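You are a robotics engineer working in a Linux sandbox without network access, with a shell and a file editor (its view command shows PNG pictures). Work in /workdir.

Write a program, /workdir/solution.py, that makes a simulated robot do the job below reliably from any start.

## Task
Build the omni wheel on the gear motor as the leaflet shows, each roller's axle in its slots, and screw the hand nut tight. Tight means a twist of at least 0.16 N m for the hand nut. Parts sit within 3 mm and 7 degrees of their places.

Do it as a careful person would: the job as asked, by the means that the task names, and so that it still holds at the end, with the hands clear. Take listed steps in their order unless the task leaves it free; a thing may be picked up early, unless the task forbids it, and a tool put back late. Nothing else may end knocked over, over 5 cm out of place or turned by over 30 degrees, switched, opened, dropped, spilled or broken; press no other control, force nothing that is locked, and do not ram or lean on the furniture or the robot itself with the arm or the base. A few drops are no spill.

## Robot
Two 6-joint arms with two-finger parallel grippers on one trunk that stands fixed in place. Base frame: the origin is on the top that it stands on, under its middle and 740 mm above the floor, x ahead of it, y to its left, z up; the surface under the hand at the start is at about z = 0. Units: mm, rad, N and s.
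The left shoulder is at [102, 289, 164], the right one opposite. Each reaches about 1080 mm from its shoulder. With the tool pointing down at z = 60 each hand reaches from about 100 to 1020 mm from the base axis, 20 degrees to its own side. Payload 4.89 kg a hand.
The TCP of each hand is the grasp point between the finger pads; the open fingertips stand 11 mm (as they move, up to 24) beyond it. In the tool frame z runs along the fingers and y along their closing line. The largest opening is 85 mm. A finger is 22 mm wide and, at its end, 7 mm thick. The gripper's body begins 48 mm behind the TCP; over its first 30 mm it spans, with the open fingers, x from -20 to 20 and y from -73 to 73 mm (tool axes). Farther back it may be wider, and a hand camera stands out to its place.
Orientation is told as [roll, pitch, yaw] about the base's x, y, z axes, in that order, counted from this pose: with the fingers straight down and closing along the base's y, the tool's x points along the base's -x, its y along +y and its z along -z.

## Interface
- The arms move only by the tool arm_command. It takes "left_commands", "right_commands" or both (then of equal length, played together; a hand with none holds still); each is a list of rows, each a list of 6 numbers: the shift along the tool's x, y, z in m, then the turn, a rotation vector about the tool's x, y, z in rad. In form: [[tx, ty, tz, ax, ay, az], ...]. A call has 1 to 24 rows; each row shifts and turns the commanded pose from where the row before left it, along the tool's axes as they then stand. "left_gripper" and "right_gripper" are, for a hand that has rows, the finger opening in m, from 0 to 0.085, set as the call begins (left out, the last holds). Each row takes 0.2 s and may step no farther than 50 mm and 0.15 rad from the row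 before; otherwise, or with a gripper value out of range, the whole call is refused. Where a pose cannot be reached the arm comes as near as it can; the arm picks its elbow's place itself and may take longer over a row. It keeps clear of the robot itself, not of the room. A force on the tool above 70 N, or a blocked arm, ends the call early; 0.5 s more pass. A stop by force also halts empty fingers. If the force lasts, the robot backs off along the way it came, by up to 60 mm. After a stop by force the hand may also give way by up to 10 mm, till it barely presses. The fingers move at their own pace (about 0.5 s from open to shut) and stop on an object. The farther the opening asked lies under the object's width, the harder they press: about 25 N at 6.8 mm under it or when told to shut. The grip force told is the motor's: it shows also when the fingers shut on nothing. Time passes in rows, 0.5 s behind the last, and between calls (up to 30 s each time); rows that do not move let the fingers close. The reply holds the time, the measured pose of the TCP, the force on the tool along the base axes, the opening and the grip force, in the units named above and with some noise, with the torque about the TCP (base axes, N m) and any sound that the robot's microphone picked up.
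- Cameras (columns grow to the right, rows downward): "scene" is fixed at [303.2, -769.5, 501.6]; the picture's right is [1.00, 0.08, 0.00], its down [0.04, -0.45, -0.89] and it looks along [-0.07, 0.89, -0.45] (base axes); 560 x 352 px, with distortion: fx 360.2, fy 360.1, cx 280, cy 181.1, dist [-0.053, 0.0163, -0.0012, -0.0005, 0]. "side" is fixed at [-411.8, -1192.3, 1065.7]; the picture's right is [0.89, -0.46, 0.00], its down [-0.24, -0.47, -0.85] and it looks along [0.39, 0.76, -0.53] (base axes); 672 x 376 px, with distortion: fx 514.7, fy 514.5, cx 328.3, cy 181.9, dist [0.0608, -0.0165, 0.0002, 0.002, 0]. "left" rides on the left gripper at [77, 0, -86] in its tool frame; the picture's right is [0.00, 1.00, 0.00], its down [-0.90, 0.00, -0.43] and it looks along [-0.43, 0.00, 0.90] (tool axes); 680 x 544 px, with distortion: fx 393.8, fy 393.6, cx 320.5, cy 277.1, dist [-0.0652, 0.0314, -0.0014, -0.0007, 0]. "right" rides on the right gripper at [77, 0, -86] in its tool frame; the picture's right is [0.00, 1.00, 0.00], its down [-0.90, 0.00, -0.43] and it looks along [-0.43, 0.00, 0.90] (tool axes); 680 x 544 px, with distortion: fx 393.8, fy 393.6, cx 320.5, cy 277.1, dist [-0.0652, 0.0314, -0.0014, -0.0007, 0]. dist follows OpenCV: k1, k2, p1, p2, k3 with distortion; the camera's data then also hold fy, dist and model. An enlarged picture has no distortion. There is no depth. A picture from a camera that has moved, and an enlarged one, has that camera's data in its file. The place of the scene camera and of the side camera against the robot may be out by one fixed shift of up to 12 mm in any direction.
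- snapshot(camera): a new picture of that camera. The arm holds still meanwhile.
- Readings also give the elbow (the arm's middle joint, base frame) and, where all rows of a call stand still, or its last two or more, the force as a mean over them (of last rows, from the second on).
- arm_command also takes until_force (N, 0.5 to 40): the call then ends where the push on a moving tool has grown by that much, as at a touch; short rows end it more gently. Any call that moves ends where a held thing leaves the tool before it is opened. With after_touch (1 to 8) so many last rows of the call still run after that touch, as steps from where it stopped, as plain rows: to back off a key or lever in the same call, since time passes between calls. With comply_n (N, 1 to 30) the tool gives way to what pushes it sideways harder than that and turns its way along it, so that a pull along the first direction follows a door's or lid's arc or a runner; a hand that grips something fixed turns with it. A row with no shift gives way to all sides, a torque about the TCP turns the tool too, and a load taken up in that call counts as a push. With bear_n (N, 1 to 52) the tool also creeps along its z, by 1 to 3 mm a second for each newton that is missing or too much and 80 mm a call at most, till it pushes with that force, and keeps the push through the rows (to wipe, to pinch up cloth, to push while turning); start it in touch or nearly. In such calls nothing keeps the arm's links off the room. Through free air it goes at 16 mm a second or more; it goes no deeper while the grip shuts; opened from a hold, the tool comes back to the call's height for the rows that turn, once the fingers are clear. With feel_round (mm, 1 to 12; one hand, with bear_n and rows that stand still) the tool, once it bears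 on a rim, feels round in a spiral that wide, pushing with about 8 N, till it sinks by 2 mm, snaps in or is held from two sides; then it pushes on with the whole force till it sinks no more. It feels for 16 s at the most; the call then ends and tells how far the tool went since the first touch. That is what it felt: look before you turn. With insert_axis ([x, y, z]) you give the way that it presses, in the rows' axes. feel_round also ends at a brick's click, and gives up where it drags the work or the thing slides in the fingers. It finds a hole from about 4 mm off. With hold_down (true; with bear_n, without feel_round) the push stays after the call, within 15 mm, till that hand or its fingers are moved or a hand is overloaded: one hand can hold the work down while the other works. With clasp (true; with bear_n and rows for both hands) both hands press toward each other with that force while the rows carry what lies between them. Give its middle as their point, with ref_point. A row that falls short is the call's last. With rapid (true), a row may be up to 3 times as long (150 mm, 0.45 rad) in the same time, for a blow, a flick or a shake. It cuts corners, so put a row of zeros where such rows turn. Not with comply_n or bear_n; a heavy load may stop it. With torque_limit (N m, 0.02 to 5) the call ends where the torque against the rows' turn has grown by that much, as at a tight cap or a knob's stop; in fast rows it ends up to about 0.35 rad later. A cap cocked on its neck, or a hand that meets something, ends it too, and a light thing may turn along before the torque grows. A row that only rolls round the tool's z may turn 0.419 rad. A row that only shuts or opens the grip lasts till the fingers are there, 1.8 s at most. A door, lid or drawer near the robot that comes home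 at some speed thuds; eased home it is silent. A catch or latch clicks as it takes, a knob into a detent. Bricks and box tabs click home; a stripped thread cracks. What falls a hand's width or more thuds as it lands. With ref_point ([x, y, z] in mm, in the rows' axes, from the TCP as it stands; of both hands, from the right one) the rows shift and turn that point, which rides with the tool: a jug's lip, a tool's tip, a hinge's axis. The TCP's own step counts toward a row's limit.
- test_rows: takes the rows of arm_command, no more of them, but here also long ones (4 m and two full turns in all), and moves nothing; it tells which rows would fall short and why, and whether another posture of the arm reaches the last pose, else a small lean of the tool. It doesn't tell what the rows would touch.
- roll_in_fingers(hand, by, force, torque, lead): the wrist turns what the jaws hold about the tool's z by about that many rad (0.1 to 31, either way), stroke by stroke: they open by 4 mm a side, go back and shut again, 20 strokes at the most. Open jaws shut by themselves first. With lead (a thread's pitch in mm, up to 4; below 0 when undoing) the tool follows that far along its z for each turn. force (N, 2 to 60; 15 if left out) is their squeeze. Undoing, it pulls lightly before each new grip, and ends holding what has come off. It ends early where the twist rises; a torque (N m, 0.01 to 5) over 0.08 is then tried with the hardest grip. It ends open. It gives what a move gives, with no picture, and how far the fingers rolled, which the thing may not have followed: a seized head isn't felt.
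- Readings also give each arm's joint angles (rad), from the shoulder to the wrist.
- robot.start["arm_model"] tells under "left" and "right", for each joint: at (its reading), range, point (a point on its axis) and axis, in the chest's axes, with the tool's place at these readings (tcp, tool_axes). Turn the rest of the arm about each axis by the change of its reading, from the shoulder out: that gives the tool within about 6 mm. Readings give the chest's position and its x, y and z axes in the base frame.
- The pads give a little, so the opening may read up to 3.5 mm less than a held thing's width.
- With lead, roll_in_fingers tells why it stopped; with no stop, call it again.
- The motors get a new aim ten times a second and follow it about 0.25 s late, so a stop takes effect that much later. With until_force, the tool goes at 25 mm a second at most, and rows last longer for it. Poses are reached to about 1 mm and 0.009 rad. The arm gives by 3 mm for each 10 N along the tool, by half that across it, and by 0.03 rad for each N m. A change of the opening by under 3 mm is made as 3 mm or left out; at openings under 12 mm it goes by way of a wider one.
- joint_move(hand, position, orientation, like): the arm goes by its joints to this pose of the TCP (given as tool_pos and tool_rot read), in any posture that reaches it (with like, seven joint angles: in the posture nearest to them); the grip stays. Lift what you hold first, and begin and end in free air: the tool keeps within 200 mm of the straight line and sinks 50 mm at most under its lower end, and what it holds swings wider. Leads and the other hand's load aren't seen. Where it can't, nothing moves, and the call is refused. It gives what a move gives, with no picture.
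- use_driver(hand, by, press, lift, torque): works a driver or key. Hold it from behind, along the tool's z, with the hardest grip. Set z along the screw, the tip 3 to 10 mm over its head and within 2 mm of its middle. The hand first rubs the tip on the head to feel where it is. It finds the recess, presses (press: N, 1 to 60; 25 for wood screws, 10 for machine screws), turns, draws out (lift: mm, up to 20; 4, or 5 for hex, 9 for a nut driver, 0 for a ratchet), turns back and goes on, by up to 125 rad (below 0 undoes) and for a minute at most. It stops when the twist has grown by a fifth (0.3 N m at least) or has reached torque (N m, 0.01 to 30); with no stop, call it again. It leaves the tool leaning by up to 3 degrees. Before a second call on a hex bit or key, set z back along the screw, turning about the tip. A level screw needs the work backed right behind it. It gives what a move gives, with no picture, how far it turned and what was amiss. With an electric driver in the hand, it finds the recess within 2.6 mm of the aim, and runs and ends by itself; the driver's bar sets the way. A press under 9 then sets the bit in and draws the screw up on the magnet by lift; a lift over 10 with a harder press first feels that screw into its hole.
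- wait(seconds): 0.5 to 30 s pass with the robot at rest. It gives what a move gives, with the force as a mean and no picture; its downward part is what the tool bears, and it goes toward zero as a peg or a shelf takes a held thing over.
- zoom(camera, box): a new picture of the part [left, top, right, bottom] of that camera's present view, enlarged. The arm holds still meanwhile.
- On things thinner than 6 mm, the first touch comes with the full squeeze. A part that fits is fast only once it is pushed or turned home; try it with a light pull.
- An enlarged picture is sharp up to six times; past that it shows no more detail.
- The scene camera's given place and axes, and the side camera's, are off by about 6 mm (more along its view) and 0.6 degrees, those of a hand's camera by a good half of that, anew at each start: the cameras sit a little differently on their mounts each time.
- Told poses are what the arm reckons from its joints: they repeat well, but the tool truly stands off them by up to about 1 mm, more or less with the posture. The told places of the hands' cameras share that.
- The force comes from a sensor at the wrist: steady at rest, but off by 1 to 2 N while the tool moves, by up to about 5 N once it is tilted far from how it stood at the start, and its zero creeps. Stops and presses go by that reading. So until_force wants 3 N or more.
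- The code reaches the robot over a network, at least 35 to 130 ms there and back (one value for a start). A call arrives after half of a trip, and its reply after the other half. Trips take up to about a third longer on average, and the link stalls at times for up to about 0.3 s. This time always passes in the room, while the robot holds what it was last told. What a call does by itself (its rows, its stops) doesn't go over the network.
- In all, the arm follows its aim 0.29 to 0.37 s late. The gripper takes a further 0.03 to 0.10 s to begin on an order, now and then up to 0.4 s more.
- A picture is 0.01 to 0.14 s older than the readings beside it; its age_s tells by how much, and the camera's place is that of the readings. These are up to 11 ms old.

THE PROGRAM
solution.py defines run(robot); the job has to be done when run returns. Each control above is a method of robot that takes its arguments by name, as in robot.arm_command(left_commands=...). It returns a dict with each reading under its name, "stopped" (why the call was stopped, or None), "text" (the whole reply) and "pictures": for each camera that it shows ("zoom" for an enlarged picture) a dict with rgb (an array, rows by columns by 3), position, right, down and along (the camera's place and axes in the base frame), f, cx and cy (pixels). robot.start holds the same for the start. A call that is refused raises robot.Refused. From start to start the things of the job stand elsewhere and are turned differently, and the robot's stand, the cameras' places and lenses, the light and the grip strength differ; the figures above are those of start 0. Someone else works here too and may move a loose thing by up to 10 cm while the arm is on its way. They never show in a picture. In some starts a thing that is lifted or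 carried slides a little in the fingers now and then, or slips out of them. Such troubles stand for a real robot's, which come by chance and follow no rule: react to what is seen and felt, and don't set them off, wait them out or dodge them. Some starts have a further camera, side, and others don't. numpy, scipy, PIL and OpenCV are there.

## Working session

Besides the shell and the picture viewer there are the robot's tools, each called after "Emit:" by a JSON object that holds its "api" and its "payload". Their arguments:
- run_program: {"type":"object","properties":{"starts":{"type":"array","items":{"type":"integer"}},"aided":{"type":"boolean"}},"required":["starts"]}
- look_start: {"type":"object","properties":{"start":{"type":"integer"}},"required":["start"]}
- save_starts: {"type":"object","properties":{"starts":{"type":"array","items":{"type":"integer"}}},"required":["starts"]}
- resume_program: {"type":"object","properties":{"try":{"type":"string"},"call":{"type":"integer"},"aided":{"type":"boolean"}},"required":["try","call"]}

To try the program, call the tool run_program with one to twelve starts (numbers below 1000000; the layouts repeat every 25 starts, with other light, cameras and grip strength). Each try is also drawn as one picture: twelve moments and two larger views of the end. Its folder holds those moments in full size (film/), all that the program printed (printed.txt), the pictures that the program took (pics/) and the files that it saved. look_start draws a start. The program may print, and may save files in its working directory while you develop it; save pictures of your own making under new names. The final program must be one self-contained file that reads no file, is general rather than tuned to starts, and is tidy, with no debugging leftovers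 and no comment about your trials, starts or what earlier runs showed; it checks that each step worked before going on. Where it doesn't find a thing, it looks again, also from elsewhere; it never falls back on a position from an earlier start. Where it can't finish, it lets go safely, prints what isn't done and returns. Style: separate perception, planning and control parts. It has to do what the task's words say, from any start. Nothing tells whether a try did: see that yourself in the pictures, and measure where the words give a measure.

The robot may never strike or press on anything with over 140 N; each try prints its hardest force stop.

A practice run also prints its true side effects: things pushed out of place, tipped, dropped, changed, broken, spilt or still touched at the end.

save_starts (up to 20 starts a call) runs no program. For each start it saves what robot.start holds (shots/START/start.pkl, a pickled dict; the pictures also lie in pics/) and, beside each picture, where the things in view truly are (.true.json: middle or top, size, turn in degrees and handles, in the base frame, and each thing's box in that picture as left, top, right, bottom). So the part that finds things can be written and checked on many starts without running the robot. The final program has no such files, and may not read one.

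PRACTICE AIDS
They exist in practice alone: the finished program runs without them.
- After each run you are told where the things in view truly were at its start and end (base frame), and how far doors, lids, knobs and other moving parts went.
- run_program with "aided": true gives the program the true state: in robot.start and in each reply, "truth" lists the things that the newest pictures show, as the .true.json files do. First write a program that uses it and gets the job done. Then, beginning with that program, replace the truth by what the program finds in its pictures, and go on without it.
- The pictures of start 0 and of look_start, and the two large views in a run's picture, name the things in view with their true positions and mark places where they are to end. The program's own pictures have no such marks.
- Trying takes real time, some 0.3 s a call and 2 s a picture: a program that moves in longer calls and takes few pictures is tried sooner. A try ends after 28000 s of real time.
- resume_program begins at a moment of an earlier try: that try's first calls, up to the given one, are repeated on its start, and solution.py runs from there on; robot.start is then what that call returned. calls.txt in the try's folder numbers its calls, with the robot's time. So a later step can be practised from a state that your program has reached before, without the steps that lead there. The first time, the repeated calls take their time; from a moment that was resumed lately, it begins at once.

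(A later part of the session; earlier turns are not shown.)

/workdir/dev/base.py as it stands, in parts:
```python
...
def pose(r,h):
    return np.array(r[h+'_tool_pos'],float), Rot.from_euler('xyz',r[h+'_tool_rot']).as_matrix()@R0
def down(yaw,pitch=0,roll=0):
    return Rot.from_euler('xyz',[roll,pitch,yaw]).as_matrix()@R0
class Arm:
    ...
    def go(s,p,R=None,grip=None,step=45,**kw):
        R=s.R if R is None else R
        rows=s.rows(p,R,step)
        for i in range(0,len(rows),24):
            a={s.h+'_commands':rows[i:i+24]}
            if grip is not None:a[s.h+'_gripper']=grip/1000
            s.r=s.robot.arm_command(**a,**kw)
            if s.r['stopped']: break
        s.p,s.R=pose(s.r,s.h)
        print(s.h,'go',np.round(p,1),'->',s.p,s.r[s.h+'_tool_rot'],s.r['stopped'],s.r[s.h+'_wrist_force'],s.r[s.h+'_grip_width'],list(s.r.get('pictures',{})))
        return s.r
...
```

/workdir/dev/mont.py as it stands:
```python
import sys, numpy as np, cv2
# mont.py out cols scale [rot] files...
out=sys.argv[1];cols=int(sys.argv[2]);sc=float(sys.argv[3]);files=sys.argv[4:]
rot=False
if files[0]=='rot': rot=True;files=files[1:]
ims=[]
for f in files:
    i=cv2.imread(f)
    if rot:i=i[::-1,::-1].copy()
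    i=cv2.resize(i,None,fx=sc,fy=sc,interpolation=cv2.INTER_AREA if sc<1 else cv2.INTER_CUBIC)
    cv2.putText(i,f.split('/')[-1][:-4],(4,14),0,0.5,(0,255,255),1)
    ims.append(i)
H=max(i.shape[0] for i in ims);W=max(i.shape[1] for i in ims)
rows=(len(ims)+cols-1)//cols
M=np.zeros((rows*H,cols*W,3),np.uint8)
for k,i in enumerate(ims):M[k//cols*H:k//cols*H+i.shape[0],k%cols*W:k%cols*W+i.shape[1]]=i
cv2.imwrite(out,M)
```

```bash
cd /workdir; head -40 runs/005_start0/printed.txt; P=runs/005_start0/pics; F=($P/0[1-9]*right.png); Z=($P/*zoom.png); python3 dev/mont.py v/a.png 3 1 ${F[@]:0:2} ${F[2]} ${F[4]} ${F[5]} ${F[6]};  python3 dev/mont.py v/b.png 3 1 ${Z[@]}
```

```text
start 0.0 [473.5, -27.8, 299.5] [0.0, 0.0, 0.0] [0.0, 0.0, 0.0] [0.0, 0.0, 0.0] 85.1 None
zero 0.9 [473.5, -27.7, 299.4] [0.0, 0.0, 0.0] [0.4, 0.1, -0.1] [-0.02, 0.06, 0.0] 85.1 None
zero 1.8 [473.5, -27.8, 299.4] [0.0, 0.0, 0.0] [0.5, 0.2, -0.1] [-0.03, 0.07, 0.0] 85.1 None
zero 2.8 [473.5, -27.8, 299.4] [0.0, 0.0, 0.0] [0.4, 0.1, -0.2] [-0.02, 0.06, 0.0] 85.1 None
+40 3.7 [433.7, -28.1, 299.4] [0.002, -0.003, 0.002] [-0.2, -0.9, 0.7] [0.14, -0.03, 0.02] 85.1 None
zero 4.6 [434.0, -28.0, 299.2] [0.0, 0.0, 0.002] [-0.1, -0.9, 0.4] [0.14, -0.01, 0.02] 85.1 None
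-40 5.5 [473.9, -27.7, 299.0] [0.0, 0.002, 0.0] [-0.1, -1.0, 0.4] [0.13, -0.04, -0.01] 85.1 None
zero 6.4 [473.6, -27.7, 299.2] [0.0, 0.0, 0.0] [-0.5, -1.0, 0.4] [0.14, -0.09, -0.01] 85.1 None
+40 7.3 [434.2, -27.8, 299.6] [0.002, -0.004, 0.0] [0.9, -0.7, 0.1] [0.12, 0.12, 0.02] 85.1 None
zero 8.3 [433.7, -27.8, 299.6] [0.0, -0.001, 0.0] [0.9, -0.6, 0.4] [0.1, 0.1, 0.01] 85.1 None
-40 9.2 [473.5, -28.1, 299.3] [0.0, 0.001, 0.0] [-0.2, -0.4, 0.0] [0.05, -0.05, 0.0] 85.1 None
zero 10.1 [473.2, -28.0, 299.5] [0.0, -0.001, 0.0] [-0.3, -0.1, -0.1] [0.0, -0.05, -0.01] 85.1 None
+40 11.0 [433.2, -28.0, 299.6] [0.002, -0.003, 0.0] [0.5, 0.0, -1.0] [0.01, 0.07, 0.01] 85.1 None
zero 11.9 [433.3, -28.0, 299.5] [0.0, 0.0, 0.0] [0.0, 0.2, -1.0] [-0.03, 0.0, 0.02] 85.1 None
-40 12.8 [474.2, -27.7, 299.3] [0.0, 0.002, 0.0] [1.4, -0.1, 0.0] [0.02, 0.19, 0.01] 85.1 None
zero 13.8 [474.0, -27.6, 299.2] [0.0, 0.0, 0.002] [1.3, -0.2, 0.3] [0.02, 0.18, 0.01] 85.1 None
+0.3 14.7 [473.1, -27.4, 299.4] [0.0, 0.0, 0.0] [0.8, 0.5, -0.7] [-0.07, 0.1, 0.0] 85.1 None
+0.3 15.6 [473.1, -27.4, 299.4] [0.0, 0.0, 0.0] [1.0, 0.0, -0.7] [0.02, 0.12, 0.0] 85.1 None
+0.3 16.5 [473.1, -27.4, 299.4] [0.0, 0.0, 0.0] [0.9, 0.0, -0.5] [0.01, 0.12, 0.0] 85.1 None
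+0.3 17.4 [472.2, -27.5, 299.4] [0.0, -0.002, 0.0] [0.0, 0.2, -0.3] [-0.01, 0.0, 0.01] 85.1 None
+0.3 18.4 [472.2, -27.5, 299.3] [0.0, 0.0, 0.0] [0.0, 0.0, -0.4] [0.02, 0.0, 0.0] 85.1 None
+0.3 19.3 [472.1, -27.5, 299.3] [0.0, 0.0, 0.0] [0.4, -0.2, -0.6] [0.04, 0.05, 0.0] 85.1 None
+0.3 20.2 [472.1, -27.5, 299.3] [0.0, 0.0, 0.0] [0.1, -0.4, -0.7] [0.07, 0.0, 0.01] 85.1 None
+0.3 21.1 [471.0, -27.4, 299.3] [0.0, -0.002, 0.0] [-0.6, -0.6, -0.1] [0.09, -0.09, 0.01] 85.1 None
rz 22.0 [471.1, -27.4, 299.2] [0.0, 0.0, 0.0] [-0.3, -0.6, 0.0] [0.1, -0.05, 0.01] 85.1 None
rz 22.9 [471.1, -27.4, 299.2] [0.0, 0.0, -0.009] [-0.7, -0.9, -0.1] [0.14, -0.12, 0.01] 85.1 None
rz 23.9 [471.1, -27.4, 299.2] [0.0, 0.0, -0.009] [-0.7, -0.7, -0.1] [0.12, -0.11, 0.02] 85.1 None
rz 24.8 [471.1, -27.4, 299.2] [0.0, 0.0, -0.009] [-0.2, -1.1, -0.1] [0.17, -0.04, 0.02] 85.1 None
rz 25.7 [471.1, -27.4, 299.1] [0.0, 0.0, -0.017] [-0.3, -0.4, -0.3] [0.06, -0.05, 0.02] 85.1 None
rz 26.6 [471.1, -27.4, 299.1] [0.0, 0.0, -0.017] [-0.5, -0.6, -0.4] [0.09, -0.09, 0.01] 85.1 None
+10z 27.5 [471.2, -27.8, 289.2] [0.0, 0.0, -0.017] [0.1, -0.4, 0.2] [0.05, 0.02, 0.02] 85.1 None
+10z 28.4 [471.2, -27.6, 279.5] [0.0, 0.0, -0.017] [-0.1, -1.0, 0.3] [0.15, -0.01, 0.0] 85.1 None
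+10z 29.4 [471.1, -27.4, 269.0] [0.0, 0.0, -0.017] [0.6, 0.2, 0.0] [-0.05, 0.08, 0.01] 85.1 None
+10z 30.3 [471.0, -27.5, 259.3] [0.0, 0.0, -0.017] [0.6, -0.4, 0.3] [0.07, 0.09, 0.0] 85.1 None
+10z 31.2 [471.5, -27.4, 250.0] [0.0, -0.002, -0.017] [0.3, -0.1, 0.3] [0.0, 0.05, 0.01] 85.1 None
+10z 32.1 [471.2, -27.4, 239.2] [0.0, 0.0, -0.017] [1.0, -0.4, 0.7] [0.07, 0.14, 0.02] 85.1 None
+10z 33.0 [471.3, -27.5, 229.5] [0.0, 0.0, -0.017] [0.4, -0.6, 0.3] [0.08, 0.04, 0.01] 85.1 None
+10z 34.0 [471.2, -27.6, 219.3] [0.0, 0.0, -0.017] [0.1, -0.1, 0.4] [0.02, 0.03, 0.01] 85.1 None
wait 35.5 [471.2, -27.6, 219.3] [0.0, 0.0, -0.017] [0.2, 0.0, 0.2] [-0.01, 0.03, 0.01] 85.1 None
right go [ 300 -100  300] -> [ 300.2 -100.5  299.6] [0.0, -0.003, 0.0] None [0.4, -0.6, -1.0] 85.1 []
```

View /workdir/v/a.png

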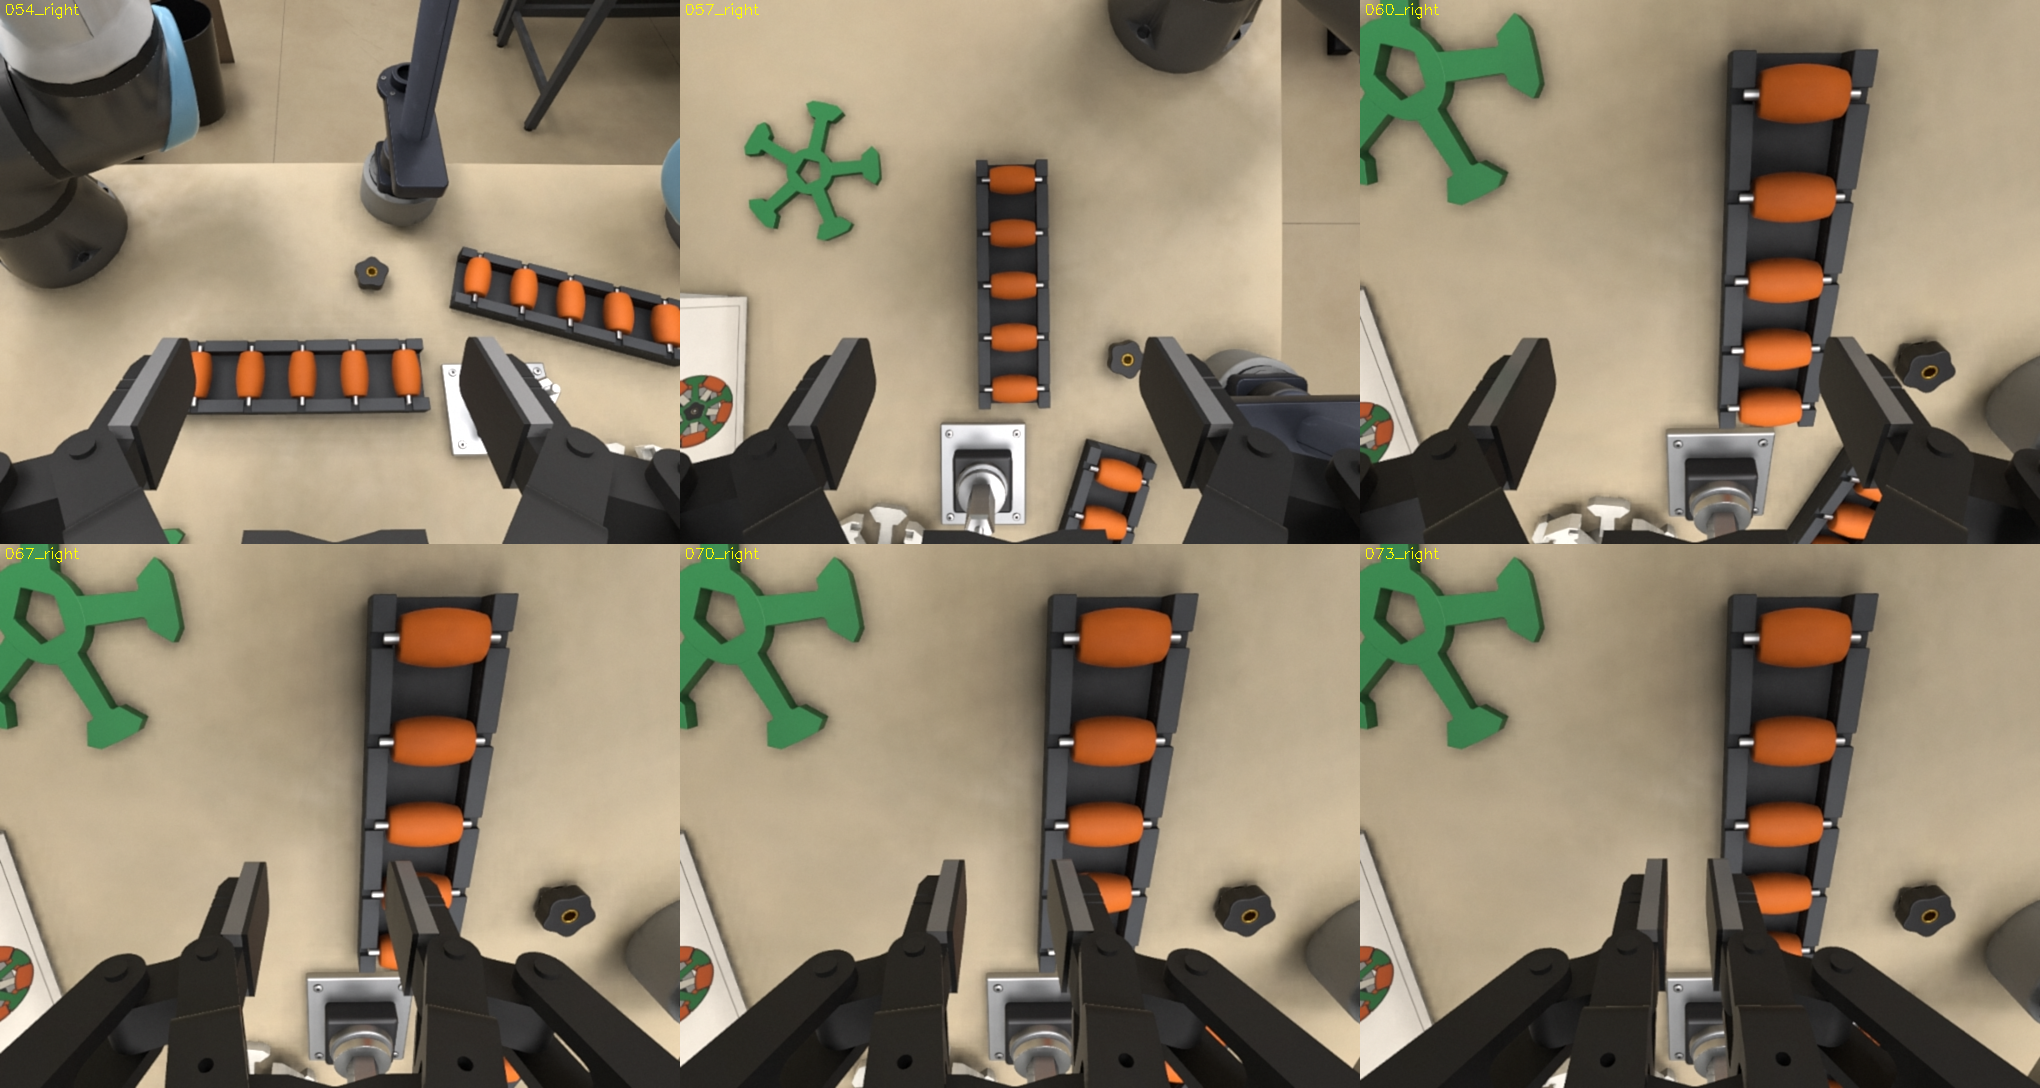

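View /workdir/v/b.png

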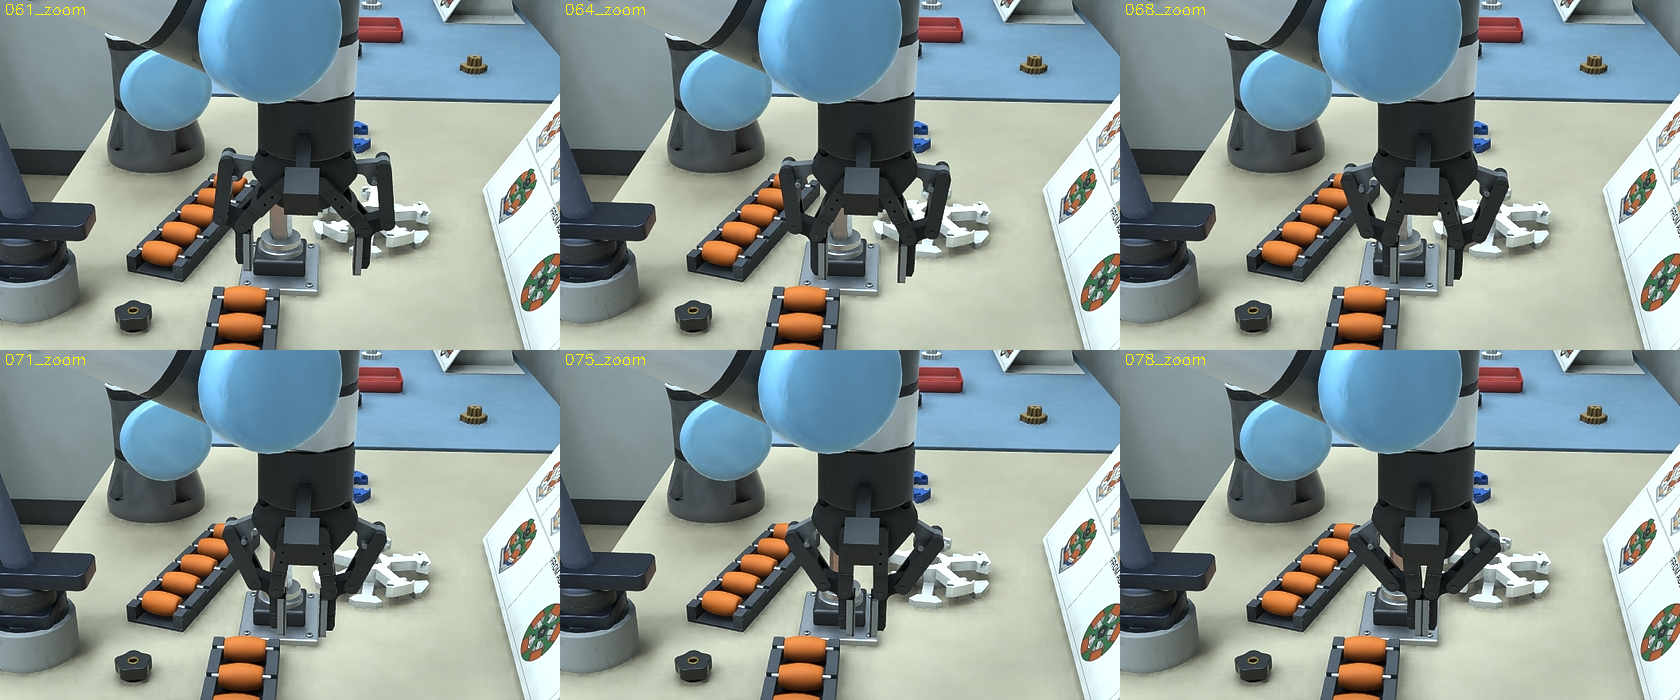

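```bash
cd /workdir; python3 - <<'E'
s=open('dev/base.py').read()
s=s.replace("        s.p,s.R=pose(s.r,s.h)\n        print(s.h,'go',np.round(p,1),'->',s.p,","        s.p,s.R=np.array(p,float),R\n        print(s.h,'go',np.round(p,1),'->',s.r[s.h+'_tool_pos'],")
open('dev/base.py','w').write(s)
E
cat dev/base.py > solution.py; cat >> solution.py <<'E'
def run(robot):
    a=Arm(robot,'right'); l=Arm(robot,'left')
    a.go([370,-130,340],down(0)); robot.snapshot(camera='right')
    a.go([370,-130,340],down(0,0.55)); robot.snapshot(camera='right')
    l.go([380,330,340],down(0)); robot.snapshot(camera='left')
    l.go([380,330,340],down(0,0.5)); robot.snapshot(camera='left')
E
```

```text
(no output)
```

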